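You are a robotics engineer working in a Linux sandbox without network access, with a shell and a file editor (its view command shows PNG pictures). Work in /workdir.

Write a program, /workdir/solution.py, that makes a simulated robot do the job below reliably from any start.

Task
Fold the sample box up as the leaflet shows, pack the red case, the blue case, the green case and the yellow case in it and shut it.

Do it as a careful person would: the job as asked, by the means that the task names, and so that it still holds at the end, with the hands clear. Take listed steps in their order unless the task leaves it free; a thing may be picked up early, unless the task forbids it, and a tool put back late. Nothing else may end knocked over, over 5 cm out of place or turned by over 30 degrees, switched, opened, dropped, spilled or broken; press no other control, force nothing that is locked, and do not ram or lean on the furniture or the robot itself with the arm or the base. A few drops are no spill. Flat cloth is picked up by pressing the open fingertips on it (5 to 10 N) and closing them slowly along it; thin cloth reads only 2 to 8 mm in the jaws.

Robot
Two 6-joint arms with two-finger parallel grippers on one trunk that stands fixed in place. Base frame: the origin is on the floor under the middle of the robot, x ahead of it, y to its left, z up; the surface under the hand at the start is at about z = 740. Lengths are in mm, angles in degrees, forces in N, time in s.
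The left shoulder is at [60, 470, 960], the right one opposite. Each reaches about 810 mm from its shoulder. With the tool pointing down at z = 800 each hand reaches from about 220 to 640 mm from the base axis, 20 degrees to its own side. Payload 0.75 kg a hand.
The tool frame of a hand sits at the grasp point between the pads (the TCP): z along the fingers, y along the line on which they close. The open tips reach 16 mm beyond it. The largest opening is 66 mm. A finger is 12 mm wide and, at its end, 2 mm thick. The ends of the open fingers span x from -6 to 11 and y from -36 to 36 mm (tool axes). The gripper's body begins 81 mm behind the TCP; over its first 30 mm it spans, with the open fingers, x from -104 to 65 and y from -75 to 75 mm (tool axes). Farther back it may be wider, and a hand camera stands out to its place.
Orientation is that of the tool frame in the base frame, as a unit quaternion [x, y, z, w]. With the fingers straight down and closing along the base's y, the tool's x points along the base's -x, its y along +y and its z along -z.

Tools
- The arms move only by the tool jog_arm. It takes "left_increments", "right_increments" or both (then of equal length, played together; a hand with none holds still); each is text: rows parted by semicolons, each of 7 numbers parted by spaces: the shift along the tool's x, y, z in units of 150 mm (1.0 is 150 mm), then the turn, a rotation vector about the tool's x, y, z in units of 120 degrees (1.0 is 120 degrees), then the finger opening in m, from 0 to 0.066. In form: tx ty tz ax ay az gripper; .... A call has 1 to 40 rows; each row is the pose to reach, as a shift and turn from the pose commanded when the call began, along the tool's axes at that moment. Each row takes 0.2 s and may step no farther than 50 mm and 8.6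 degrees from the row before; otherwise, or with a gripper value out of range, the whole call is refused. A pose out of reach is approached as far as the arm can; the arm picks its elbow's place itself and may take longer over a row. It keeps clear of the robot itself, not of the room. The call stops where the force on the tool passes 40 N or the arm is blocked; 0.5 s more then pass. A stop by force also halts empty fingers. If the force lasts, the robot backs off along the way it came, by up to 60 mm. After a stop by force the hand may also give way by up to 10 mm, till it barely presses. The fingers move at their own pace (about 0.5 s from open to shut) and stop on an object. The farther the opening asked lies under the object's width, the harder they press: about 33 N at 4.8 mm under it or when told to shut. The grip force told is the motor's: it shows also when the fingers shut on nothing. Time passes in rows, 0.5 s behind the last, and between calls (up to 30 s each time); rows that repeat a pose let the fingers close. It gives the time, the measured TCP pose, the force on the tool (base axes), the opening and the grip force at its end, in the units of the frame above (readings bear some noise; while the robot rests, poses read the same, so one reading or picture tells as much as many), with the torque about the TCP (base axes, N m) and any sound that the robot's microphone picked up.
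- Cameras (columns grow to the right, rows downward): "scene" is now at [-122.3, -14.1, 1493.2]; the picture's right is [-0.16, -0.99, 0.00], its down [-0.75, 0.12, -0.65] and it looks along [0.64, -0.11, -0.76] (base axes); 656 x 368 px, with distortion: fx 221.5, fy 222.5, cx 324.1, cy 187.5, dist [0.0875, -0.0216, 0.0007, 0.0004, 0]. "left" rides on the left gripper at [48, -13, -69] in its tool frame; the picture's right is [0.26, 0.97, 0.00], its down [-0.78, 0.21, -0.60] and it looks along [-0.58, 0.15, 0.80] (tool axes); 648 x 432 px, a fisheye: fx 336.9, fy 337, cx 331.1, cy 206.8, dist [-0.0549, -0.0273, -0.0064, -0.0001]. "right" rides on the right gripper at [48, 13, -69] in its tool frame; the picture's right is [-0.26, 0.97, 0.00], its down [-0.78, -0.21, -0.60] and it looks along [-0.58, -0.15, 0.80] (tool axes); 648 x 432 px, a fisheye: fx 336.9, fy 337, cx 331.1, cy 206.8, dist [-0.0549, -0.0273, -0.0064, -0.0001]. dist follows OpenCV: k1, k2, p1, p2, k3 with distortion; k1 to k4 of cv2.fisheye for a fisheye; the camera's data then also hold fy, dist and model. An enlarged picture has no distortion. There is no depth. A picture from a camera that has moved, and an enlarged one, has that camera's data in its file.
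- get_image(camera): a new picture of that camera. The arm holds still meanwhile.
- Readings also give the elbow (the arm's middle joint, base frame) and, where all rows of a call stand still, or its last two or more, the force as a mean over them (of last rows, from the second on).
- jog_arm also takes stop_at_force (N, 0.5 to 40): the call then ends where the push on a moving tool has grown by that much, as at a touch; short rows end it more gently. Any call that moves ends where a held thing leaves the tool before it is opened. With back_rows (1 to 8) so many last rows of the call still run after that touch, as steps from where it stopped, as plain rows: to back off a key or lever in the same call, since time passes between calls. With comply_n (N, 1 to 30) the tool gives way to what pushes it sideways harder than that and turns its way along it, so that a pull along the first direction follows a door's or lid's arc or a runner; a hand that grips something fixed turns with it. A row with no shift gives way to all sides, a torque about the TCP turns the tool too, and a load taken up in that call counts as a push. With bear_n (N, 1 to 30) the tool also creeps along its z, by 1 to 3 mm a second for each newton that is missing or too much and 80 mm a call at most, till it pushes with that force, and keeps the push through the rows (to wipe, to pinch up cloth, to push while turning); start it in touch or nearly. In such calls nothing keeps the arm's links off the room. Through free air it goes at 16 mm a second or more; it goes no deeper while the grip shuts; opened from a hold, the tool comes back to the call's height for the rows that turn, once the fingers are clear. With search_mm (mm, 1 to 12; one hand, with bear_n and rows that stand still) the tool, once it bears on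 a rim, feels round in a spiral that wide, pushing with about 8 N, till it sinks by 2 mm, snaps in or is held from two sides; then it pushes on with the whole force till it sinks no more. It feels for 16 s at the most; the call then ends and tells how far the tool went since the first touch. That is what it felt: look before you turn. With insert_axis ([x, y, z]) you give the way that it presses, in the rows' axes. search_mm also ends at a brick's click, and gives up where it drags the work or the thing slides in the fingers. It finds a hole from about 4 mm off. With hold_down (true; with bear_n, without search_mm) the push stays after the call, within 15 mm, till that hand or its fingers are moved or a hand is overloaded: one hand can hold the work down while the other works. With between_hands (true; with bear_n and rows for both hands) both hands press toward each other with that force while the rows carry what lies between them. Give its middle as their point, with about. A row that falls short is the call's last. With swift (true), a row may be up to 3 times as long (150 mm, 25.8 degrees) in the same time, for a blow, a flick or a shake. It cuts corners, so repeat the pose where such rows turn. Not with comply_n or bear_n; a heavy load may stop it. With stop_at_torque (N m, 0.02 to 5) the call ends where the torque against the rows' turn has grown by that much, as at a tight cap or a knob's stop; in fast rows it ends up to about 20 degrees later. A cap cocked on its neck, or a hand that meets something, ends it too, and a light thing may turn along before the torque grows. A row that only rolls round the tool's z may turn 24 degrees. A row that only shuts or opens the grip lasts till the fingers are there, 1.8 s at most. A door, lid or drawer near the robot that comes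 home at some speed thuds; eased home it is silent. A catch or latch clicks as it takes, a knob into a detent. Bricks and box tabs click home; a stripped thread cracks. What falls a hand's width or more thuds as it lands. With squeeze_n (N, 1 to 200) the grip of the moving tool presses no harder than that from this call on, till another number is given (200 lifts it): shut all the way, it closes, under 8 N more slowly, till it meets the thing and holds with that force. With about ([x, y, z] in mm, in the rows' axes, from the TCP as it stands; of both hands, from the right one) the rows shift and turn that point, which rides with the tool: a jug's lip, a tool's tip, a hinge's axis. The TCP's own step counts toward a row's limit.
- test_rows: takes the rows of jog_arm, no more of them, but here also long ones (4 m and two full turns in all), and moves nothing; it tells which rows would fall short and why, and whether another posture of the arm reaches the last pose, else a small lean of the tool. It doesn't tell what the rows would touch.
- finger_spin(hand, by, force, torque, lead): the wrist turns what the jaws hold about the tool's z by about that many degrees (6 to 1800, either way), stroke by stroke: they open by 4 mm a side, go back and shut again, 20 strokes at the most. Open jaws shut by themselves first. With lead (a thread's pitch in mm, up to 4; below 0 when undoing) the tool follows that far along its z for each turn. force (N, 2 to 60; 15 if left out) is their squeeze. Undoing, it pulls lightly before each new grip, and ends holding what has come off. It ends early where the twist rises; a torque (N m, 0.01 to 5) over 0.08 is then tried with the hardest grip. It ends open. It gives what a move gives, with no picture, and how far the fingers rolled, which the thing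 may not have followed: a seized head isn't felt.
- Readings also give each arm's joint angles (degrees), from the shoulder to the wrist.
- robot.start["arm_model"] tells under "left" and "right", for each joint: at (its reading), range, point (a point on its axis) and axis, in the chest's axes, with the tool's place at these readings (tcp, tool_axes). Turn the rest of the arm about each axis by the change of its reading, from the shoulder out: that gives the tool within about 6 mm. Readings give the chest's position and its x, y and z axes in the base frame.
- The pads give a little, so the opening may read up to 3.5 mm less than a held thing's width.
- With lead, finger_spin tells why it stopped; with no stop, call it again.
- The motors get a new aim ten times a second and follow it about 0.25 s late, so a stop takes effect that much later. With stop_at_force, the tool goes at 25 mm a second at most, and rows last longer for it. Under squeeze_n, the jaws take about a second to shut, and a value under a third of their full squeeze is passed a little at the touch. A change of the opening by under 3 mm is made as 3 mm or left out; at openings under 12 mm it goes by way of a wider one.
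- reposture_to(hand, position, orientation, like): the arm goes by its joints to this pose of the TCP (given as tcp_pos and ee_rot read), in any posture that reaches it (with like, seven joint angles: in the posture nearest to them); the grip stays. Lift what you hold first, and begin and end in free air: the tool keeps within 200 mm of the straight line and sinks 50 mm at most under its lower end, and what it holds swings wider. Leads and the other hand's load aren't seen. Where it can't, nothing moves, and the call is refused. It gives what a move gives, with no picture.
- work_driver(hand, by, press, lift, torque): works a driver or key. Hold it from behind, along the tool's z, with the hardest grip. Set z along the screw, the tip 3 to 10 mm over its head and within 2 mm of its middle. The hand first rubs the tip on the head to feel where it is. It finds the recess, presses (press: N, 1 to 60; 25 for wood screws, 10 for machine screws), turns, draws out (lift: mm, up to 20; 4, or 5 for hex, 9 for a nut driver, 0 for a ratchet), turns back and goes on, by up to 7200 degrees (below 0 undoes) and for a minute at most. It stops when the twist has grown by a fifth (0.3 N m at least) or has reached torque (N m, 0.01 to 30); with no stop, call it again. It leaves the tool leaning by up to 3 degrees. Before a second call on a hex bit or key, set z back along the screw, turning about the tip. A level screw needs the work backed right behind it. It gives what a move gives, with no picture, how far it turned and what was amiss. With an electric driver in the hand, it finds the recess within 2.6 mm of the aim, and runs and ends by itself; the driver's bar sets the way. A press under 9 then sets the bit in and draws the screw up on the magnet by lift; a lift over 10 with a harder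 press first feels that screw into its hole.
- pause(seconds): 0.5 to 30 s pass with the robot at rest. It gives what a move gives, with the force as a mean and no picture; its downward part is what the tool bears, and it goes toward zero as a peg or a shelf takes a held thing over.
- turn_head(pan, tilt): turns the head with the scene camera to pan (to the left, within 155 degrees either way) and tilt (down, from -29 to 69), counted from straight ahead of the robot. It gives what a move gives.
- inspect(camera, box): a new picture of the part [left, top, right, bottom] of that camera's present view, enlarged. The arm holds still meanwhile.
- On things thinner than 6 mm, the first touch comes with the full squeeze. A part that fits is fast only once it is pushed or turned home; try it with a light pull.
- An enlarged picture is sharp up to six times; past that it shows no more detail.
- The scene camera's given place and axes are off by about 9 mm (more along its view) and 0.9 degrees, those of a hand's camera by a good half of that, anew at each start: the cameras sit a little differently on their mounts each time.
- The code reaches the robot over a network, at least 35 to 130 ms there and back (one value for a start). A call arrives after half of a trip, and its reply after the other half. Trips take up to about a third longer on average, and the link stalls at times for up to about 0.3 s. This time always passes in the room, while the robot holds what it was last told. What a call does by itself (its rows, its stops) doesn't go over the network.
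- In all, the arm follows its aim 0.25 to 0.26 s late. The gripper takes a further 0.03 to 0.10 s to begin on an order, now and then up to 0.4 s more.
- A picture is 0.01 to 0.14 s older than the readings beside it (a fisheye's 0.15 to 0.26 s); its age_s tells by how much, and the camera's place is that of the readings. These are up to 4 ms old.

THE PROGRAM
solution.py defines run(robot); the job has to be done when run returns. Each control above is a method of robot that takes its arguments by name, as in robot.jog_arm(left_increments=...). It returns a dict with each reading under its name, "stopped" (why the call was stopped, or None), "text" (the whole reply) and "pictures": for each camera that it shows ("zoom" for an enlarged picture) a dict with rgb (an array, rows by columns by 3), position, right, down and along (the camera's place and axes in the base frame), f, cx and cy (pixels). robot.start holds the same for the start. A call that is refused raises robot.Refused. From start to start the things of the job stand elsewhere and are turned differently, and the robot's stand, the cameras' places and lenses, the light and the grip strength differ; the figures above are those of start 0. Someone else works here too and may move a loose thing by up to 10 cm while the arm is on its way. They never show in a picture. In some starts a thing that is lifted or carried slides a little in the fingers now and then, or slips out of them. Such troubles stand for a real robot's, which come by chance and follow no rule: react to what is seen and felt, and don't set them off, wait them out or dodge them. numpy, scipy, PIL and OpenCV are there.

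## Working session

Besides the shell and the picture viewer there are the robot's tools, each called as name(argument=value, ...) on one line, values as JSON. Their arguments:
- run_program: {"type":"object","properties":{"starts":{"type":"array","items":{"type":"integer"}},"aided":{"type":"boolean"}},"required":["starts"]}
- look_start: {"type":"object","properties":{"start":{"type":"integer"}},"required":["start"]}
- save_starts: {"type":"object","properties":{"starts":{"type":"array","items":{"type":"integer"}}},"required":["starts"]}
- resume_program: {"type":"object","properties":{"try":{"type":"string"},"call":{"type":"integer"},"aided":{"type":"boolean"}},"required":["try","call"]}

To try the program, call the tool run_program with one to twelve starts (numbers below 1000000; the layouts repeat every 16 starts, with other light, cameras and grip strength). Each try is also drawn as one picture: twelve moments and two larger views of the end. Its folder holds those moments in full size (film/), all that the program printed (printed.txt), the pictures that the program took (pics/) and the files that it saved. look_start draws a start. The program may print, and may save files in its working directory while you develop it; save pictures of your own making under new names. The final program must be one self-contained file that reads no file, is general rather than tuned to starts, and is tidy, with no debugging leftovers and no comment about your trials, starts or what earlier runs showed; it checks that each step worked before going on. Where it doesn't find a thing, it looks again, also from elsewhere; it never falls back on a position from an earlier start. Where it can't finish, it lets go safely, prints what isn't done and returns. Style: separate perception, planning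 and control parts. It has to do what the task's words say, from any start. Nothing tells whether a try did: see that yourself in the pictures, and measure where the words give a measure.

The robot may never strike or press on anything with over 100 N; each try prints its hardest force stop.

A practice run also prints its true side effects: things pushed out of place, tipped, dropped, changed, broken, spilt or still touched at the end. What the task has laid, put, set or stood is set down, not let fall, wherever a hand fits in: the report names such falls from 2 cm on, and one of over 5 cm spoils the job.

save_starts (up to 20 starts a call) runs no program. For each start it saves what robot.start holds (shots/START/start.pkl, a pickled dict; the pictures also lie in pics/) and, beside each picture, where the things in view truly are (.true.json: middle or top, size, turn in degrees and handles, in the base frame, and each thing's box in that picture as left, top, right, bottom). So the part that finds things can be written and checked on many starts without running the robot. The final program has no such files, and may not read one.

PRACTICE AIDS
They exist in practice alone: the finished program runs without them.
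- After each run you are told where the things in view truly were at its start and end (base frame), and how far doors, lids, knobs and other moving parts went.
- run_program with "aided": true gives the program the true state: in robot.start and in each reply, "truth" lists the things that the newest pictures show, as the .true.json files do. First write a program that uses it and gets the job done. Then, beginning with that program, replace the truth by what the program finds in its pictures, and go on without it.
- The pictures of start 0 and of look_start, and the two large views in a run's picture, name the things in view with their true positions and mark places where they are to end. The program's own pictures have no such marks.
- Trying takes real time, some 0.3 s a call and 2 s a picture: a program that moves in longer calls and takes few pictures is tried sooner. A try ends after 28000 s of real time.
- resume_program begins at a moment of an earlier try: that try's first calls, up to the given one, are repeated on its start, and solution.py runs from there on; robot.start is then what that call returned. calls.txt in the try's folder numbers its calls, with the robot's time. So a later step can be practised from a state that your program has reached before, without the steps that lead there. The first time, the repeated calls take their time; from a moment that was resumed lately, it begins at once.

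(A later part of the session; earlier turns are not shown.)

```bash
cd /workdir; cat src/boxmodel.py src/vision.py
```

```text
from armmodel import *

# ======================================================================================
# Model of the box. Box frame: origin under the middle of the floor, u across the blank,
# v along it toward the lid, z up. "+" and "-" name the parts at positive and negative u.
# ======================================================================================

CARD = 2.8                      # thickness
SIDE_U, WALL_V, WALL_H = 91.5, 76.6, 45.1
EAR_V, WING_U = 73.3, 87.0
TOP_V, INNER_V, INNER_END_V = -121.6, -128.3, -170.4
INNER_H = INNER_V - INNER_END_V
LID_V, FLAP_V, FLAP_END_V = 121.6, 264.7, 300.7
SLOTS = [[(s * 33, -67.5), (s * 69, -67.5), (s * 69, -72), (s * 33, -72)] for s in (1, -1)]


def mirrored(half):
    return half + [(-u, v) for u, v in reversed(half)]


def make_panels():
    """name: (parent, a point of the hinge, its axis, outline), all as in the flat blank."""
    panels = {
        "floor": (None, (0, 0), (1, 0), mirrored([(SIDE_U, -WALL_V), (SIDE_U, WALL_V)])),
        "front": ("floor", (0, -WALL_V), (-1, 0), mirrored([(93, TOP_V), (93, -80), (SIDE_U, -WALL_V)])),
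        "top": ("front", (0, TOP_V), (-1, 0), mirrored([(88.5, INNER_V), (88.5, TOP_V)])),
        "inner": ("top", (0, INNER_V), (-1, 0), mirrored(
            [(33, INNER_END_V), (35, -173.4), (66, -173.4), (68, INNER_END_V), (86, INNER_END_V), (88.5, INNER_V)])),
        "back": ("floor", (0, WALL_V), (1, 0), mirrored([(92.5, WALL_V), (92.5, LID_V)])),
        "lid": ("back", (0, LID_V), (1, 0), mirrored([(88.5, LID_V), (88.5, FLAP_V)])),
        "flap": ("lid", (0, FLAP_V), (1, 0), mirrored([(83, FLAP_V), (71, FLAP_END_V)])),
    }
    for s, tag in ((1, "+"), (-1, "-")):
        def sided(points):
            return [(s * u, v) for u, v in points[::s]]
        panels["side" + tag] = ("floor", (s * SIDE_U, 0), (0, -s), sided(
            [(SIDE_U, -EAR_V), (136.6, -EAR_V), (136.6, EAR_V), (SIDE_U, EAR_V)]))
        panels["front ear" + tag] = ("side" + tag, (0, -EAR_V), (-1, 0), sided(
            [(95.3, -EAR_V), (95.3, -131), (125, -131), (134.5, -112), (134.5, -EAR_V)]))
        panels["back ear" + tag] = ("side" + tag, (0, EAR_V), (1, 0), sided(
            [(134.5, EAR_V), (134.5, 106), (125, 125), (95.3, 125), (95.3, EAR_V)]))
        panels["wing" + tag] = ("lid", (s * WING_U, 0), (0, -s), sided(
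            [(88.5, 128), (96, 129.5), (103, 134), (110, 142), (118, 154), (124.5, 167), (124.5, 242), (88.5, 256.5)]))
    return {name: (parent, vec(*at, CARD / 2), vec(*axis, 0), np.array(outline, float))
            for name, (parent, at, axis, outline) in panels.items()}


PANELS = make_panels()
HINGES = [name for name in PANELS if name != "floor"]


def panel_poses(angles):
    """For each panel, the pose that takes its points of the flat blank to their folded places."""
    poses = {"floor": np.eye(4)}
    for name in HINGES:
        parent, at, axis, _ = PANELS[name]
        R = turn(axis * angles.get(name, 0.0))
        poses[name] = poses[parent] @ pose(at - R @ at, R)
    return poses


def inside_polygon(outline, points):
    """Which of the points (.., 2) lie within the outline."""
    x, y = points[..., 0], points[..., 1]
    inside = np.zeros(x.shape, bool)
    for (ax, ay), (bx, by) in zip(outline, np.roll(outline, -1, 0)):
        if ay != by:
            inside ^= ((ay > y) != (by > y)) & (x < ax + (y - ay) * (bx - ax) / (by - ay))
    return inside


def make_rim(step=4.0):
    """Points along the cut edges: their panel's number, place, outward normal, and their edge's number."""
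    rim = []
    edge = 0
    for number, (name, (_, _, _, outline)) in enumerate(PANELS.items()):
        for loop in [outline] + ([np.array(s, float) for s in SLOTS] if name == "floor" else []):
            for a, b in zip(loop, np.roll(loop, -1, 0)):
                length = np.linalg.norm(b - a)
                if length < 6:
                    continue
                edge += 1
                t = (b - a) / length
                n = vec(t[1], -t[0])
                if inside_polygon(loop, (a + b) / 2 + 0.3 * n) == (loop is outline):
                    n = -n
                for d in np.linspace(2, length - 2, max(2, int(length / step))):
                    p = a + d * t
                    joined = loop is outline and any(inside_polygon(o[3], p + 1.8 * n) for o in PANELS.values())
                    rim.append((number, *p, *n, edge, joined))
    rim = np.array(rim)
    return rim[:, 0].astype(int), rim[:, 1:3], rim[:, 3:5], rim[:, 5].astype(int), rim[:, 6] > 0


RIM_PANEL, RIM_AT, RIM_NORMAL, RIM_EDGE, RIM_IS_CREASE = make_rim()


def fold_points(poses, panel, points):
    stack = np.array([poses[name] for name in PANELS])[panel]
    return np.einsum("nij,nj->ni", stack[:, :3, :3], points) + stack[:, :3, 3]


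def rim_points(angles):
    """Points on the edges of all panels, in the box frame."""
    return fold_points(panel_poses(angles), RIM_PANEL, np.c_[RIM_AT, np.full(len(RIM_AT), CARD / 2)])


def distance_to_block(points, low, high):
    return np.linalg.norm(np.maximum(np.maximum(low - points, points - high), 0), axis=-1)


CASE_WIDTH, CASE_HEIGHT = 41.0, 18.0
CASE_SPOTS = {"red": (38, -25), "blue": (-38, -25), "green": (38, 28), "yellow": (-38, 28)}
from boxmodel import *

# ======================================================================================
# Perception
# ======================================================================================

PLATE_X, PLATE_Z = 174.0, 834.0         # front edge of the plate that the arms stand on


def camera_pose(picture):
    U, _, V = np.linalg.svd(np.stack([picture["right"], picture["down"], picture["along"]], 1))
    return pose(picture["position"], U @ V)


def tool_reading(reply, hand):
    return pose(reply[hand + "_tcp_pos"], Rotation.from_quat(reply[hand + "_ee_rot"]).as_matrix())


def project(picture, points):
    """Pixels of points that are given in the camera's frame."""
    x, y, z = points[..., 0], points[..., 1], points[..., 2]
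    k = picture.get("dist")
    if picture.get("model") == "fisheye":
        r = np.hypot(x, y) + 1e-9
        angle = np.arctan2(r, z)
        t = np.minimum(angle, 1.3) ** 2
        scale = angle * (1 + t * (k[0] + t * (k[1] + t * (k[2] + t * k[3])))) / r
        a, b = x * scale, y * scale
    else:
        a, b = x / np.maximum(z, 1.0), y / np.maximum(z, 1.0)
        if picture.get("model") == "radial":
            t = np.minimum(a * a + b * b, 3.2)
            g = 1 + t * (k[0] + t * (k[1] + t * k[4]))
            a, b = (a * g + 2 * k[2] * a * b + k[3] * (t + 2 * a * a),
                    b * g + k[2] * (t + 2 * b * b) + 2 * k[3] * a * b)
    return np.stack([a * picture["f"] + picture["cx"], b * picture.get("fy", picture["f"]) + picture["cy"]], -1)


def sample(image, pixels, order=1):
    return map_coordinates(image, [pixels[..., 1], pixels[..., 0]], order=order)


def brownness(rgb):
    f = cv2.GaussianBlur(rgb.astype("f4"), (0, 0), 0.7)
    return f[..., 0] - f[..., 2]


def block(x, y, z):
    return np.array([(a, b, c) for a in x for b in y for c in z], float)


FINGER_SECTIONS = ((16, (-1.6, 8.7), (0, 1.5)), (-10, (-10.5, 14.2), (2.3, 12)), (-36, (-19, 19.5), (4.6, 23)),
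                   (-44, (-23, 25), (5.3, 25)), (-54, (-26, 29), (6, 26.5)), (-81, (-20, 22), (6.5, 27)))


def finger_solids(opening):
    """Convex pieces of both fingers, as corner points in the tool frame."""
    solids = []
    for s in (1, -1):
        rings = [block(x, s * (opening / 2 + vec(*y)), (z,)) for z, x, y in FINGER_SECTIONS]
        solids += [np.vstack(pair) for pair in zip(rings, rings[1:])]
    return solids


def hand_body_solids(hand):
    return [block((-32, 36), (-75, 75), (-81, -114)), block((40, 70), (-SIDE[hand] * 3, -SIDE[hand] * 30), (-68, -100)),
            block((-104, -30), (-26, 26), (-88, -150)), block((-32, 32), (-32, 32), (-114, -225))]


def arm_solids(hand, tool, opening):
    """Convex pieces of a whole arm in the base frame."""
    frames = joint_frames(hand, joints_for(hand, tool))
    solids = [apply(tool, solid) for solid in finger_solids(opening) + hand_body_solids(hand)]
    solids.append(apply(frames[2], block((-40, 330), (-48, 48), (-36, 36))))
    solids.append(apply(frames[1], block((-36, 85), (-55, 55), (-40, 335))))
    return solids


def blot_out(mask, picture, solid):
    """Clear the pixels that a convex solid (camera frame) covers."""
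    i, j = np.triu_indices(len(solid), 1)
    f = np.linspace(0, 1, 7)[:, None, None]
    points = (solid[i] * (1 - f) + solid[j] * f).reshape(-1, 3)
    points = points[points[:, 2] > 4]
    if len(points) > 2:
        pixels = np.clip(project(picture, points), -4000, 4000).astype(np.int32)
        cv2.fillConvexPoly(mask, cv2.convexHull(pixels), 0)


def clear_view(picture, camera, solids, margin):
    """1 where the picture shows the room and not the robot."""
    height, width = picture["rgb"].shape[:2]
    mask = np.ones((height, width), np.uint8)
    if picture.get("model") == "fisheye":
        rows, columns = np.mgrid[:height, :width]
        mask[np.hypot(columns - picture["cx"], rows - picture["cy"]) > 0.93 * picture["f"]] = 0
    plate = [block((-200, PLATE_X), (y, y + 150), (PLATE_Z - 62, PLATE_Z)) for y in range(-600, 600, 150)]
    for solid in solids + plate:
        solid = apply(inverse(camera), solid)
        if np.linalg.norm(solid, axis=1).max() > 55:          # not the camera's own housing
            blot_out(mask, picture, solid)
    return cv2.erode(mask, np.ones((2 * margin + 1,) * 2, np.uint8), borderValue=0)


def falling_edges(image, clear, pixels, normals, reach, level):
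    """Offsets along the normals to where the image falls most sharply nearby, and where that was found."""
    steps = np.arange(-reach - 2, reach + 2.1, 0.5)
    line = pixels[:, None] + normals[:, None] * steps[None, :, None]
    values, seen = sample(image, line), sample(clear, line, 0) > 0
    fall = (values[:, :-4] - values[:, 4:]) * (seen[:, :-4] & seen[:, 4:])
    a, b, c = fall[:, :-2], fall[:, 1:-1], fall[:, 2:]
    peak = (b >= a) & (b > c) & (b > level / 2) & seen[:, :-6] & seen[:, 6:]
    score = peak * np.minimum(b, level) * np.exp(-0.5 * (steps[3:-3] / reach) ** 2)
    i, j = np.arange(len(pixels)), score.argmax(1)
    a, b, c = a[i, j], b[i, j], c[i, j]
    return steps[3:-3][j] + 0.5 * np.clip(0.5 * (a - c) / (a - 2 * b + c - 1e-9), -1, 1), score.max(1) > 0


def finger_outline(opening):
    """Points on the edges of the fingers that a hand's own camera sees against the room, and their directions."""
    points, along = [], []
    for s in (1, -1):
        y = s * opening / 2
        edges = [((8.7, y + s * 0.46, 16), (0.208, s * 0.414, -1), s, np.linspace(2, 30, 15))]
        if opening > 15:
            edges += [((8.7, y, 16), (-1, 0, 0), -s, np.linspace(2.5, 8, 5)),
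                      ((-1.6, y, 16), (-0.331, s * 0.088, -1), -s, np.linspace(3, 30, 12))]
        for start, direction, sense, lengths in edges:
            points += [vec(*start) + vec(*direction) * d for d in lengths]
            along += [vec(*direction) * sense] * len(lengths)
    return np.array(points), np.array(along)


def first_hits(poses, eye, rays):
    """For rays from the eye (box frame): how many ray lengths away the nearest panel is, and its number."""
    nearest, which = np.full(len(rays), np.inf), np.full(len(rays), -1)
    for number, (name, (_, _, _, outline)) in enumerate(PANELS.items()):
        T = inverse(poses[name])
        o, d = apply(T, eye), rays @ T[:3, :3].T
        for z in (0.0, CARD):
            t = (z - o[2]) / np.where(np.abs(d[:, 2]) < 1e-9, 1e-9, d[:, 2])
            at = o[:2] + t[:, None] * d[:, :2]
            hit = (t > 0) & (t < nearest) & inside_polygon(outline, at)
            if name == "floor":
                hit &= ~((np.abs(np.abs(at[:, 0]) - 51) < 18) & (np.abs(at[:, 1] + 69.75) < 2.25))
            nearest[hit], which[hit] = t[hit], number
    return nearest, which


class Estimate:
    """What is known of the arms' and cameras' errors and of the box, as a mean and a covariance."""

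    ARM = {"left": slice(0, 9), "right": slice(15, 24)}
    MOUNT = {"left": slice(9, 15), "right": slice(24, 30), "scene": slice(30, 36)}
    PLAY = slice(36, 42)        # the error of the hand in the picture at hand that the model leaves
    BOX = slice(42, 45)
    ANGLES = slice(45, 45 + len(HINGES))
    WHOLE_BOX = slice(BOX.start, ANGLES.stop)

    def __init__(self, start):
        arm = [1, 1.2, 1.5, 2.5, 2, 2, 4, 4, 4, 4, 4, 4, 0.4, 0.4, 0.4]
        spread = vec(*arm, *arm, 7, 7, 9, 0.7, 0.7, 0.7, *[1] * 6, 1, 1, 1, *[0.05] * len(HINGES))
        self.x, self.cov = np.zeros(len(spread)), np.diag(spread ** 2)
        self.lift = dict.fromkeys(SIDE, 0.0)        # how much higher than seen the fingers are, by touch
        self.offsets = np.zeros(12)                 # how the cameras of the parked hands are off beyond that
        self.lenses = {h: start["pictures"][h] for h in SIDE}
        self.mount = {h: inverse(tool_reading(start, h)) @ camera_pose(self.lenses[h]) for h in SIDE}

    @property
    def box(self):
        return on_table(*self.x[self.BOX])

    @property
    def angles(self):
        return dict(zip(HINGES, self.x[self.ANGLES]))

    @property
    def state(self):
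        return np.r_[self.x[self.WHOLE_BOX], self.offsets]

    @state.setter
    def state(self, state):
        self.x[self.WHOLE_BOX], self.offsets = state[:-12], state[-12:]

    def tool(self, hand, read):
        return pose(self.lift[hand] * UP) @ true_tool(hand, read, self.x[self.ARM[hand]])

    def joints(self, hand, tool):
        return joints_to_read(hand, pose(-self.lift[hand] * UP) @ tool, self.x[self.ARM[hand]])

    def reset(self, part, mean, spread):
        self.x[part] = mean
        self.cov[part, :] = self.cov[:, part] = 0
        self.cov[part, part] = np.diag(np.asarray(spread, float) ** 2)

    def box_may_have_moved(self, mm, degrees):
        self.cov[self.BOX, self.BOX] += np.diag(vec(mm, mm, degrees) ** 2)

    def expect(self, hinge, angle, spread):
        i = self.ANGLES.start + HINGES.index(hinge)
        self.reset(slice(i, i + 1), angle, [spread])

    def camera(self, name, picture, x=None):
        """The true pose of the camera that took a picture."""
        x = self.x if x is None else x
        if name == "scene":
            return camera_pose(picture) @ nudge(x[self.MOUNT[name]])
        tool = true_tool(name, camera_pose(picture) @ inverse(self.mount[name]), x[self.ARM[name]])
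        return tool @ nudge(x[self.PLAY]) @ self.camera_in_tool(name, x)

    def hand_view(self, hand, read):
        """The camera data that a picture from this hand would have."""
        return dict(self.lenses[hand], **dict(zip(("right", "down", "along", "position"), (read @ self.mount[hand])[:3].T)))

    def camera_in_tool(self, hand, x):
        return nudge(x[self.MOUNT[hand]]) @ self.mount[hand]

    def refine(self, measure, free, reaches, offset=0.0):
        """Fit the state to edges, starting at an offset from it. measure(x, reach) searches for them and gives
        a function of the state for their misses in pixels, and their weights. Returns the last misses."""
        prior, information = self.x.copy(), np.linalg.inv(self.cov)
        x, gained, misses = self.x + offset, 0, np.zeros(0)
        for reach in reaches:
            miss, weight = measure(x, reach)
            if len(weight) < 8:
                return np.zeros(0)
            misses = miss(x)
            J = np.zeros((len(misses), len(x)))
            for i in free:
                step = np.zeros(len(x))
                step[i] = 0.01
                J[:, i] = (miss(x + step) - misses) / 0.01
            scale, dx = max(reach / 5, 0.6), np.zeros(len(x))
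            for widen in (3, 2, 1.4, 1, 1):
                w = weight / scale ** 2 / (1 + ((misses + J @ dx) / (scale * widen)) ** 2) ** 2
                gained = J.T @ (J * w[:, None])
                dx = -np.linalg.solve(information + gained, J.T @ (w * misses) + information @ (x - prior))
            x, misses = x + dx, misses + J @ dx
        self.x, self.cov = x, np.linalg.inv(information + gained)
        return misses

    def see_fingers(self, hand, picture, opening):
        """Find the camera's place on the hand from its fingertips, seen against the card."""
        image = brownness(picture["rgb"])
        clear = np.ones(image.shape, np.uint8)
        points, along = finger_outline(opening)

        def pixels(x, at):
            return project(picture, apply(inverse(self.camera_in_tool(hand, x)), at))

        def measure(x, reach):
            p = pixels(x, points)
            n = unit(pixels(x, points + 0.3 * along) - p)[:, ::-1] * (-1, 1)
            offset, found = falling_edges(image, clear, p, n, reach, np.percentile(image, 85) / 2.5)
            target, n, at = (p + n * offset[:, None])[found], n[found], points[found]
            return lambda y: ((pixels(y, at) - target) * n).sum(1), np.full(len(at), 0.3)

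        part = self.MOUNT[hand]
        return self.refine(measure, range(part.start, part.stop), (40, 30, 20, 12, 6, 3, 3))

    def match_box(self, name, picture, solids, reaches):
        """Like see_box, but from one first guess after another till most of the outline fits. If it never does,
        nothing is changed and the answer is False."""
        x, cov = self.x, self.cov
        offsets = np.random.default_rng(0).multivariate_normal(0 * x, cov, 16)
        best = (0.55, x, cov)
        for offset in (0.0, *offsets):
            self.x, self.cov = x.copy(), cov.copy()
            matched, expected = self.see_box(name, picture, solids, reaches, offset)
            if matched / max(expected, 50) > best[0]:
                best = (matched / max(expected, 50), self.x, self.cov)
            if best[0] > 0.7:
                break
        share, self.x, self.cov = best
        print("   match", name, share)
        return self.x is not x

    def see_box(self, name, picture, solids, reaches, offset=0.0):
        """Update from the outline of the box in a picture; solids are the robot's parts that may hide it.
        Gives how many points of the outline fit, and how many should be seen."""
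        self.reset(self.PLAY, 0, (0.7, 0.7, 0.5, 0.15, 0.15, 0.15))
        image = brownness(picture["rgb"])
        clear = clear_view(picture, self.camera(name, picture), solids, 4 + reaches[0] // 4)
        level = max(np.percentile(image[clear > 0], 95) / 2.5, 10) if clear.any() else 10
        folded = {}

        def view(x):
            key = x[self.ANGLES].tobytes()
            if key not in folded:
                folded[key] = panel_poses(dict(zip(HINGES, x[self.ANGLES])))
            return inverse(self.camera(name, picture, x)) @ on_table(*x[self.BOX]), folded[key]

        def measure(x, reach):
            to_camera, poses = view(x)
            eye = inverse(to_camera)[:3, 3]
            faces = np.array([CARD * (apply(inverse(poses[p]), eye)[2] > CARD / 2) for p in PANELS])
            keep = ~RIM_IS_CREASE
            panel = RIM_PANEL[keep]
            flat = np.c_[RIM_AT[keep], faces[panel]]
            out = np.c_[RIM_NORMAL[keep], np.zeros(len(flat))]
            at, beside, ahead = (fold_points(poses, panel, flat + d) for d in (0, out, np.cross(UP, out)))
            inner = fold_points(poses, panel, flat - 0.3 * out)
            outer = fold_points(poses, panel, flat + 1.5 * out)
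            behind, what = first_hits(poses, eye, outer - eye)
            shown = (first_hits(poses, eye, inner - eye)[0] > 0.999) & ((what < 0) | (what == panel))
            p, p_out, p_ahead = (project(picture, apply(to_camera, a)) for a in (at, beside, ahead))
            n = unit(p_ahead - p)[:, ::-1] * (1, -1)
            across = ((p_out - p) * n).sum(1)
            n *= np.sign(across)[:, None]
            shown &= (apply(to_camera, at)[:, 2] > 20) & (np.abs(across) > 0.2) & (sample(clear, p, 0) > 0)
            panel, flat, p, n, edge = panel[shown], flat[shown], p[shown], n[shown], RIM_EDGE[keep][shown]
            self.expected = len(p)
            if not len(p):
                return None, ()
            offset, found = falling_edges(image, clear, p, n, reach, level)
            panel, flat, target, n, edge = (a[found] for a in (panel, flat, p + n * offset[:, None], n, edge))

            def miss(y):
                T, P = view(y)
                return ((project(picture, apply(T, fold_points(P, panel, flat))) - target) * n).sum(1)
            return miss, 1 / np.maximum(np.bincount(edge)[edge] / 1.5, 3) if len(edge) else ()

        parts = [self.MOUNT[name], self.BOX] + ([self.ARM[name], self.PLAY] if name in SIDE else [])
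        free = [i for part in parts for i in range(part.start, part.stop)]
        free += [i for i in range(self.ANGLES.start, self.ANGLES.stop) if self.cov[i, i] > 0.01]
        misses = self.refine(measure, free, reaches, offset)
        self.x[self.PLAY] = 0
        return np.sum(np.abs(misses) < 1.2), self.expected


def table_view(picture, camera, xs, ys, z):
    """The pixels at which the picture shows a grid of points at one height."""
    X, Y = np.meshgrid(xs, ys, indexing="ij")
    return project(picture, apply(inverse(camera), np.stack([X, Y, np.full_like(X, z)], -1))).astype("f4")


def find_blank(picture, camera, solids):
    """The place and turn of the flat blank in a picture of the table, and how well it matches (0 to 1)."""
    cell, half = 4.0, 85
    xs, ys = np.arange(-240, 1100, cell), np.arange(-760, 760, cell)
    pixels = table_view(picture, camera, xs, ys, TABLE_Z + CARD)
    rgb = cv2.remap(picture["rgb"], pixels, None, cv2.INTER_LINEAR).astype("f4")
    seen = cv2.remap(clear_view(picture, camera, solids, 2), pixels, None, cv2.INTER_NEAREST) > 0
    r, g, b = rgb[..., 0], rgb[..., 1], rgb[..., 2]
    card = (r > 55) & (r - b > 0.24 * r) & (g > 0.62 * r) & (g < 0.92 * r) & (b > 0.3 * r)
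    evidence = (np.where(card, 1, -1) * seen).astype("f4")
    best = (-np.inf,)
    for yaw in np.arange(-180, 180, 3.0):
        shape = np.zeros((2 * half + 1,) * 2, np.uint8)
        for _, _, _, outline in PANELS.values():
            corners = outline @ rz(yaw)[:2, :2].T / cell + half
            cv2.fillPoly(shape, [np.round(corners[:, ::-1] * 16).astype(np.int32)], 1, shift=4)
        template = 2 * shape.astype("f4") - cv2.dilate(shape, np.ones((9, 9), np.uint8))
        scores = cv2.matchTemplate(evidence, template, cv2.TM_CCORR)
        i, j = np.unravel_index(scores.argmax(), scores.shape)
        if scores[i, j] > best[0]:
            best = (scores[i, j], xs[i + half], ys[j + half], yaw, scores[i, j] / np.abs(template).sum())
    return vec(*best[1:4]), best[4]


CARD_COLOUR = vec(200, 166, 120)
COLOURED_DEPTH = 7.0        # a case's coloured lid reaches this far down
CASE_HUES = {                # hues, and the least saturation at each
    "red": ((-16, 14), (0.36, 0.42)), "blue": ((195, 240), (0.3, 0.3)), "green": ((105, 165), (0.26, 0.26)),
    "yellow": ((37, 52, 68), (0.65, 0.26, 0.26))}
MAP_CELL = 4.0
MAP_X, MAP_Y = np.arange(160, 900, MAP_CELL), np.arange(-660, 660, MAP_CELL)


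def colour_gains(picture, camera, box):
    """The factors for a camera's channels that give the flat blank its standard hue."""
    points = [(u, v, CARD) for u in range(-80, 81, 8) for v in range(-60, 250, 8)]
    pixels = project(picture, apply(inverse(camera) @ box, points))
    rgb = np.stack([sample(picture["rgb"][..., k], pixels, 0) for k in range(3)], 1).astype(float)
    rgb = rgb[(rgb[:, 0] - rgb[:, 2] > 0.2 * rgb[:, 0]) & (rgb[:, 0] > 0.7 * np.percentile(rgb[:, 0], 90))]
    gains = CARD_COLOUR / np.median(rgb, 0)
    return gains / gains.mean()


def colour_mask(rgb, colour):
    hue, saturation, value = cv2.split(cv2.cvtColor(cv2.GaussianBlur(rgb.astype("f4"), (0, 0), 0.8), cv2.COLOR_RGB2HSV))
    return (saturation > np.interp(wrap(hue - 120) + 120, *CASE_HUES[colour], left=1, right=1)) & (value > 55)


def find_case(picture, camera, gains, colour, clear, near=None):
    """The pose of a case (its origin under its middle) that best explains a patch of its colour, or None."""
    mask = (colour_mask(picture["rgb"] * gains, colour) & (clear > 0)).astype("f4")
    xs, ys = (MAP_X, MAP_Y) if near is None else (np.arange(-140, 140, 2.0) + at for at in near[:2])
    cell = xs[1] - xs[0]
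    pixels = table_view(picture, camera, xs, ys, TABLE_Z + CASE_HEIGHT - 2)
    top = cv2.remap(mask, pixels, None, cv2.INTER_LINEAR)
    inner, outer = (cv2.boxFilter(top, -1, (int(mm / cell) | 1,) * 2) * mm ** 2 for mm in (50, 100))
    scores = (inner - 2 * (outer - inner)) / CASE_WIDTH ** 2
    i, j = np.unravel_index(scores.argmax(), scores.shape)
    if scores[i, j] < 0.2:
        return None
    xs, ys = (np.arange(-44, 44, 0.5) + at for at in (xs[i], ys[j]))
    top = cv2.remap(mask, table_view(picture, camera, xs, ys, TABLE_Z + CASE_HEIGHT), None, cv2.INTER_LINEAR)
    count, labels, stats, _ = cv2.connectedComponentsWithStats((top > 0.5).astype(np.uint8))
    patches = [k for k in range(1, count) if stats[k, 4] > 0.15 * stats[1:, 4].max()]
    rows, columns = np.nonzero(np.isin(labels, patches))
    hull = cv2.convexHull(np.c_[xs[rows], ys[columns]].astype("f4"))[:, 0]
    skirt = COLOURED_DEPTH * (camera[:2, 3] - hull.mean(0)) / (camera[2, 3] - TABLE_Z - CASE_HEIGHT)
    best = None
    for yaw in np.arange(0, 90, 1.0):
        axes = rz(yaw)[:2, :2]
        low, high = (hull @ axes).min(0) - np.minimum(skirt @ axes, 0), (hull @ axes).max(0) - np.maximum(skirt @ axes, 0)
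        if best is None or np.sum(high - low) < best[0].sum():
            best = (high - low, axes @ (low + high) / 2, yaw)
    size, middle, yaw = best
    return on_table(*middle, yaw) if np.abs(size - CASE_WIDTH).max() < 11 else None


def find_obstacles(picture, camera, clear, known):
    """For each cell of the map, the distance to the nearest thing that stands on the table, apart from
    the known ones, which are given as convex solids."""
    clear = clear.copy()
    for solid in known:
        blot_out(clear, picture, apply(inverse(camera), solid))
    clear = cv2.erode(clear, np.ones((7, 7), np.uint8))
    pixels = table_view(picture, camera, MAP_X, MAP_Y, TABLE_Z)
    light = cv2.remap(picture["rgb"].max(2) * clear, pixels, None, cv2.INTER_NEAREST)
    things = (light > 1.9 * np.percentile(light[light > 0], 35)).astype(np.uint8)
    things = cv2.morphologyEx(things, cv2.MORPH_OPEN, np.ones((3, 3), np.uint8))
    things = cv2.morphologyEx(things, cv2.MORPH_CLOSE, np.ones((9, 9), np.uint8))
    return MAP_CELL * (cv2.distanceTransform(1 - things, cv2.DIST_L2, 5) - cv2.distanceTransform(things, cv2.DIST_L2, 5))
```

```bash
cd /workdir; cat src/track.py; ls runs | tail -8; ls dev
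```

```text
from vision import *


def make_corners():
    """All corners of the outlines at both faces of the card: their panel's number and place, and for
    each side of an outline its corner numbers, its outward normal and the hinge that it lies on, if any."""
    panel, corners, sides = [], [], []
    for number, (name, (parent, _, _, outline)) in enumerate(PANELS.items()):
        first, count = len(corners), len(outline)
        corners += [(*p, z) for z in (0, CARD) for p in outline]
        panel += [number] * 2 * count
        for i in range(count):
            j = (i + 1) % count
            middle, n = (outline[i] + outline[j]) / 2, unit(outline[j] - outline[i])[::-1] * (1, -1)
            n = -n if inside_polygon(outline, middle + 0.3 * n) else n
            beside = [other for other in PANELS if inside_polygon(PANELS[other][3], middle + 1.8 * n)]
            hinge = next((name if other == parent else other for other in beside if other == parent or PANELS[other][0] == name), None)
            sides.append((number, first + vec(i, j, j + count, i + count).astype(int), (*n, 0), hinge))
    return np.array(panel), np.array(corners), sides


CORNER_PANEL, CORNER_AT, SIDES = make_corners()
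SIDE_PANEL, SIDE_CORNERS, SIDE_NORMAL = (np.array([side[k] for side in SIDES]) for k in range(3))
FIRST_CORNER = np.searchsorted(CORNER_PANEL, range(len(PANELS) + 1))
SIDES_OF = [np.flatnonzero(SIDE_PANEL == k) for k in range(len(PANELS))]


def painting_order(points, pixels, stack, facing):
    """The panels from the hindmost on. facing: for each, 1 if its inner face is seen, else -1."""
    first = FIRST_CORNER[:-1]
    height = (points @ stack[:, :3, 2].T - (stack[:, :3, 2] * stack[:, :3, 3]).sum(1) - CARD / 2) * facing
    behind, before = np.maximum.reduceat(height, first) < 3.2, np.minimum.reduceat(height, first) > -3.2
    low, high = np.minimum.reduceat(pixels, first), np.maximum.reduceat(pixels, first)
    hides = ~behind & ~before.T & (low[:, None] < high).all(2) & (high[:, None] > low).all(2)
    order, left = [], list(np.argsort(-np.add.reduceat(points[:, 2], first) / np.diff(FIRST_CORNER)))
    count = hides.sum(1)
    while left:
        order.append(min(left, key=count.__getitem__))
        left.remove(order[-1])
        count = count - hides[:, order[-1]]
    return order


def draw_box(picture, to_camera, angles, shape, scale):
    """An image with two channels: where the picture would show card, and where edges."""
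    stack = to_camera @ np.array(list(panel_poses(angles).values()))
    points = np.einsum("nij,nj->ni", stack[CORNER_PANEL, :3, :3], CORNER_AT) + stack[CORNER_PANEL, :3, 3]
    pixels = np.rint(((project(picture, points) + 0.5) * scale - 0.5) * 16).astype(np.int32)
    facing = -np.sign((stack[:, :3, 2] * points[FIRST_CORNER[:-1]]).sum(1))
    turned = (np.einsum("nij,nj->ni", stack[SIDE_PANEL, :3, :3], SIDE_NORMAL) * points[SIDE_CORNERS[:, 0]]).sum(1) < 0
    image = np.zeros((*shape, 2), np.uint8)
    for k in painting_order(points, pixels, stack, facing):
        near = slice(2, 4) if facing[k] > 0 else slice(0, 2)
        cv2.fillPoly(image, [pixels[SIDE_CORNERS[SIDES_OF[k], 3 * (facing[k] > 0)]]], (255, 0), cv2.LINE_8, 4)
        for i in SIDES_OF[k]:
            hinge = SIDES[i][3]
            edge = 255 if hinge is None else min(abs(angles[hinge]), 90) * (0.7 if facing[k] > 0 else 1.8)
            if turned[i]:
                cv2.fillConvexPoly(image, pixels[SIDE_CORNERS[i]], (255, 255 * (hinge is None)), cv2.LINE_8, 4)
            if edge > 20:
                cv2.line(image, *pixels[SIDE_CORNERS[i, near]].tolist(), (255, edge), 1, cv2.LINE_8, 4)
        if k == 0 and facing[0] > 0:
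            for slot in SLOTS:
                at = project(picture, apply(stack[0], np.c_[slot, np.full(4, CARD)]))
                cv2.fillConvexPoly(image, np.rint(((at + 0.5) * scale - 0.5) * 16).astype(np.int32), (0, 255), cv2.LINE_8, 4)
    return image


def card_evidence(rgb, clear):
    """For each pixel, how much it speaks for card, and for an edge."""
    rgb = cv2.GaussianBlur(rgb.astype("f4"), (0, 0), 0.6)
    hue, saturation, value = cv2.split(cv2.cvtColor(rgb, cv2.COLOR_RGB2HSV))
    brown = (np.abs(hue - 31) < 15) & (saturation < 0.7)
    card = value[brown & (saturation > 0.34) & (clear > 0)]
    if len(card) < 500:
        return np.zeros((*clear.shape, 2), "f4")
    lit, around = np.percentile(card, 85), np.ones((5, 5))
    other = ((value > 0.55 * lit) & (saturation < 0.25)) | ((value > 0.35 * lit) & (saturation > 0.33) & ~brown)
    tone = (rgb[..., 0] - rgb[..., 2]) / lit
    least = np.percentile(tone[clear > 0], 20) + 0.05
    low, high = cv2.erode(tone, around), cv2.dilate(tone, around)
    card = np.where(low < least, (tone - np.maximum(least, low + 0.3 * (high - low))) / np.maximum((high - low) / 3, 0.03), 1)
    slope = np.hypot(cv2.Sobel(value, -1, 1, 0), cv2.Sobel(value, -1, 0, 1)) / 8 / (cv2.dilate(value, around) + 0.3 * lit)
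    evidence = np.dstack([np.where(other, -0.7, np.clip(card, -1, 1)), 3 * (slope / (slope + 0.05) - 0.3)])
    return (evidence * clear[..., None]).astype("f4")


# A state of the fit: the box's x, y and yaw, its hinge angles, and for each hand how its camera is off its reading.
FOLDS = slice(3, 3 + len(HINGES))
OFFSET = {hand: slice(FOLDS.stop + 6 * k, FOLDS.stop + 6 * k + 6) for k, hand in enumerate(SIDE)}
AXES = np.eye(FOLDS.stop + 12)
HINGE_RANGE = {hinge: (-30, 140) if "ear" in hinge else (-1, 125) for hinge in HINGES}


def folding(**degrees):
    return sum(AXES[3 + HINGES.index(hinge)] * value for hinge, value in degrees.items())


def with_angles(state, angles):
    return state + folding(**{hinge: angle - state @ folding(**{hinge: 1}) for hinge, angle in angles.items()})


def state_corners(state):
    """The corners of the box in the base frame."""
    poses = panel_poses(dict(zip(HINGES, state[FOLDS])))
    return apply(on_table(*state[:3]), fold_points(poses, CORNER_PANEL, CORNER_AT))


BOX_STEPS = [AXES[0], AXES[1], 0.4 * AXES[2], 0.4 * AXES[2] + 0.6 * AXES[0]]
HINGE_STEPS = ([folding(**{hinge: 0.4 if hinge in ("back", "lid") else 1.3}) for hinge in HINGES]
               + [folding(front=1, top=-1), folding(top=4, inner=-4), folding(back=1, lid=-1.3), folding(lid=0.4, flap=-1.5)])
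OFFSET_COST = np.r_[np.zeros(FOLDS.stop), [0, 0, 15, 0, 0, 1000] * 2]
LOWEST, HIGHEST = (vec(*[bound] * 3, *(HINGE_RANGE[hinge][k] for hinge in HINGES), *[bound] * 12) for k, bound in enumerate((-1e4, 1e4)))


class View:
    """A picture of the box, as evidence at full and at half size."""

    def __init__(self, name, picture, camera, gains, clear, points):
        self.name, self.camera, self.scores = name, camera, {}
        pixels = project(picture, apply(inverse(camera), points))
        left, top = np.clip(pixels.min(0) - 30, 0, np.array(clear.shape[::-1]) - 40).astype(int)
        width, height = 2 * (np.maximum(np.minimum(pixels.max(0) + 30, clear.shape[::-1]) - (left, top), 40).astype(int) // 2)
        part = np.s_[top:top + height, left:left + width]
        self.picture = dict(picture, cx=picture["cx"] - left, cy=picture["cy"] - top)
        self.evidence = {1: card_evidence(picture["rgb"] * gains, clear)[part] / 255}
        self.evidence[0.5] = 4 * cv2.resize(self.evidence[1], None, fx=0.5, fy=0.5, interpolation=cv2.INTER_AREA)

    def draw(self, state, scale=1):
        camera = self.camera @ nudge(state[OFFSET[self.name]]) if self.name in OFFSET else self.camera
        return draw_box(self.picture, inverse(camera) @ on_table(*state[:3]), dict(zip(HINGES, state[FOLDS])),
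                        self.evidence[scale].shape[:2], scale)

    def score(self, state, scale):
        key = (scale, *state[:FOLDS.stop], *state[OFFSET.get(self.name, slice(0))])
        if key not in self.scores:
            self.scores[key] = np.dot(self.draw(state, scale).ravel().astype("f4"), self.evidence[scale].ravel())
        return self.scores[key]


class BoxFit:
    """Finds the state of the box whose drawings agree best with the views."""

    def __init__(self, views, before):
        self.views, self.before = views, before
        offsets = [AXES[OFFSET[view.name]] for view in views if view.name in OFFSET]
        self.aim_steps = [step for axes in offsets for step in 0.12 * axes[3:5]]
        self.range_steps = [step for axes in offsets for step in (2 * axes[2], 0.3 * axes[5])]

    def score(self, state, scale):
        change = np.minimum(3 * np.abs(state - self.before)[FOLDS], 100).sum()
        return sum(view.score(state, scale) for view in self.views) - change - state ** 2 @ OFFSET_COST

    def climb(self, state, steps, sizes, scale):
        best = self.score(state, scale)
        for size, step in itertools.product(sizes, steps):
            for sign in (size, -size):
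                start = best
                while True:
                    trial = np.clip(state + sign * step, LOWEST, HIGHEST)
                    score = self.score(trial, scale)
                    if score <= best:
                        break
                    state, best = trial, score
                if best > start:
                    break
        return state

    def best(self, states):
        return max(states, key=lambda state: self.score(state, 0.5))

    def aim(self, state):
        """The same state, with the hands' cameras set so that they show the box where it is."""
        state = self.climb(state, self.aim_steps, (6, 3, 1.5), 0.5)
        return self.climb(state, self.aim_steps + self.range_steps, (1.5, 0.8, 0.4), 1)

    def place(self, state):
        """The same box where it lies now."""
        state = self.climb(state, BOX_STEPS, (24, 8, 3), 0.5)
        return self.climb(state, self.aim_steps + BOX_STEPS, (1.5, 0.8, 0.4), 1)

    def solve(self, guesses, hinges):
        state = self.best([self.climb(guess, BOX_STEPS, (24, 8, 3), 0.5) for guess in guesses])
        state = self.climb(state, self.aim_steps + BOX_STEPS, (3, 1.5), 0.5)
        for hinge in hinges:
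            state = self.best([state] + [with_angles(state, {hinge: a}) for a in np.arange(*HINGE_RANGE[hinge], 4)])
        moving = (np.abs(state) > 2) + folding(**dict.fromkeys(hinges, 1))
        steps = [step for step in HINGE_STEPS if np.any(step * moving)] + self.aim_steps + BOX_STEPS + self.range_steps
        return self.climb(self.climb(state, steps, (3, 1.5), 0.5), steps, (1.5, 0.8, 0.8, 0.4, 0.4), 1)


ROLLED = {"front": 89, "top": 89, "inner": 90, "front ear+": 90, "front ear-": 90, "side+": 89, "side-": 89}
LID_IN = {"back": 89, "back ear+": 90, "back ear-": 90, "wing+": 91, "wing-": 91}
STAGES = {"side": [20, 80], "ear": [85], "wing": [22, 95], "flap": [22, 65],
          "front": [dict(front=0, top=8, inner=4), dict(front=48, top=52, inner=10), dict(front=70, top=60, inner=60), ROLLED],
          "back": [dict(back=6, lid=0), dict(back=40, lid=0), dict(back=55, lid=45), dict(LID_IN, lid=68), dict(LID_IN, lid=92, flap=84)]}


def likely_states(state, hinge):
    """The state as it was, and as work on a hinge may have left it."""
    stages = next((stages for key, stages in STAGES.items() if hinge.rstrip("+-").endswith(key)), [])
    return [state] + [with_angles(state, stage if isinstance(stage, dict) else {hinge: stage}) for stage in stages]
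098_start4
098_start5
098_start9
099_start4
100_start11
100_start4
100_start5
100_start9
__pycache__
a1.pkl
a1.py
a2.py
a3.py
a4.py
a5.py
base.py
brief.py
c1.py
data.py
e1.py
e2.py
e3.py
e4.py
flat.py
full.py
g1.py
harness.py
kin.py
log.sh
p1.py
r1.py
r2.py
r3.py
r4.py
r5.py
r6.py
s1.py
t1.py
t2.py
t3.py
t4.pkl
t4.py
t5.py
t6.py
t7.py
v1.py
v2.py
valid_004_start10_left.png
valid_004_start10_right.png
valid_004_start26_left.png
valid_004_start26_right.png
```

```bash
cd /workdir; grep -n "print(" src/*.py; grep -l "STOP" runs/*/out.txt | wc -l; grep -h "STOP" runs/0[89]*/out.txt runs/100*/out.txt | cut -c1-90 | sed 's/[0-9.]\+/N/g' | sort | uniq -c | sort -rn; grep -n -B1 -A3 "grip " runs/*/out.txt | grep -i "STOP" | cut -c1-160; grep -c "   grip " runs/*/out.txt | grep -v ":0"; python3 -c "import pyflakes" ; cat dev/log.sh
```

```text
src/control.py:192:                print([l for l in self.reply["text"].split("\n") if "out of reach" in l])
src/control.py:199:                print("   (", stopped, ")")
src/skills.py:56:        print("blank", place, match, [int(f[0][0]) for f in fits])
src/skills.py:221:            print("   grip", colour, name, hand.width, hand.tip - apply(pick, TIP))
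src/skills.py:227:                print("   put", hand.width, hand.tip - apply(put, TIP), hand.felt)
src/skills.py:266:        print("   slid to", est.x[est.BOX], "for", target[:2, 3], heading(target[:, 0]), len(tips), "hands")
src/skills.py:311:                print("   STOP", stop)
src/skills.py:408:            print("   roll stuck")
src/skills.py:495:            print("   lid short", short)
src/vision.py:275:        print("   match", name, share)
13
     16    STOP stopped in row N (right hand): the force on the tool passed its limit at N N (th
      7    STOP stopped in row N (left hand): the force on the tool passed its limit at N N (the
      3    STOP stopped in row N (left hand): the force on the tool passed its limit at N N (the 
      1    STOP stopped in row N (right hand): the held thing left the tool; the commanded pose i
      1    STOP a pose was out of reach
runs/089_start14/out.txt-122-   STOP stopped in row 10 (right hand): the held thing left the tool; the commanded pose is now the measured one
runs/073_start10/out.txt:12
runs/074_start10/out.txt:6
runs/076_start0/out.txt:2
runs/076_start1/out.txt:2
runs/076_start2/out.txt:1
runs/076_start5/out.txt:1
runs/077_start0/out.txt:1
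runs/079_start0/out.txt:1
runs/080_start2/out.txt:1
runs/083_start2/out.txt:1
runs/084_start2/out.txt:1
runs/086_start0/out.txt:6
runs/086_start3/out.txt:6
runs/086_start5/out.txt:1
runs/086_start6/out.txt:4
runs/089_start1/out.txt:6
runs/089_start14/out.txt:1
runs/089_start6/out.txt:5
runs/090_start2/out.txt:5
runs/090_start4/out.txt:2
runs/090_start5/out.txt:1
runs/090_start7/out.txt:5
runs/091_start4/out.txt:1
runs/098_start11/out.txt:1
runs/098_start4/out.txt:1
runs/098_start5/out.txt:1
runs/099_start4/out.txt:5
runs/100_start11/out.txt:5
runs/100_start4/out.txt:7
runs/100_start5/out.txt:5
runs/100_start9/out.txt:4
d=$(ls -d /workdir/runs/*/ | tail -${1:-1}); for r in $d; do echo $r; cat ${r}out.txt | cut -c1-200 | grep -v "leave\|^ *~\|CHECK"; cp ${r}sheet.png /workdir/s.png 2>/dev/null; doneTraceback (most recent call last):
  File "<string>", line 1, in <module>
    import pyflakes
ModuleNotFoundError: No module named 'pyflakes'
```

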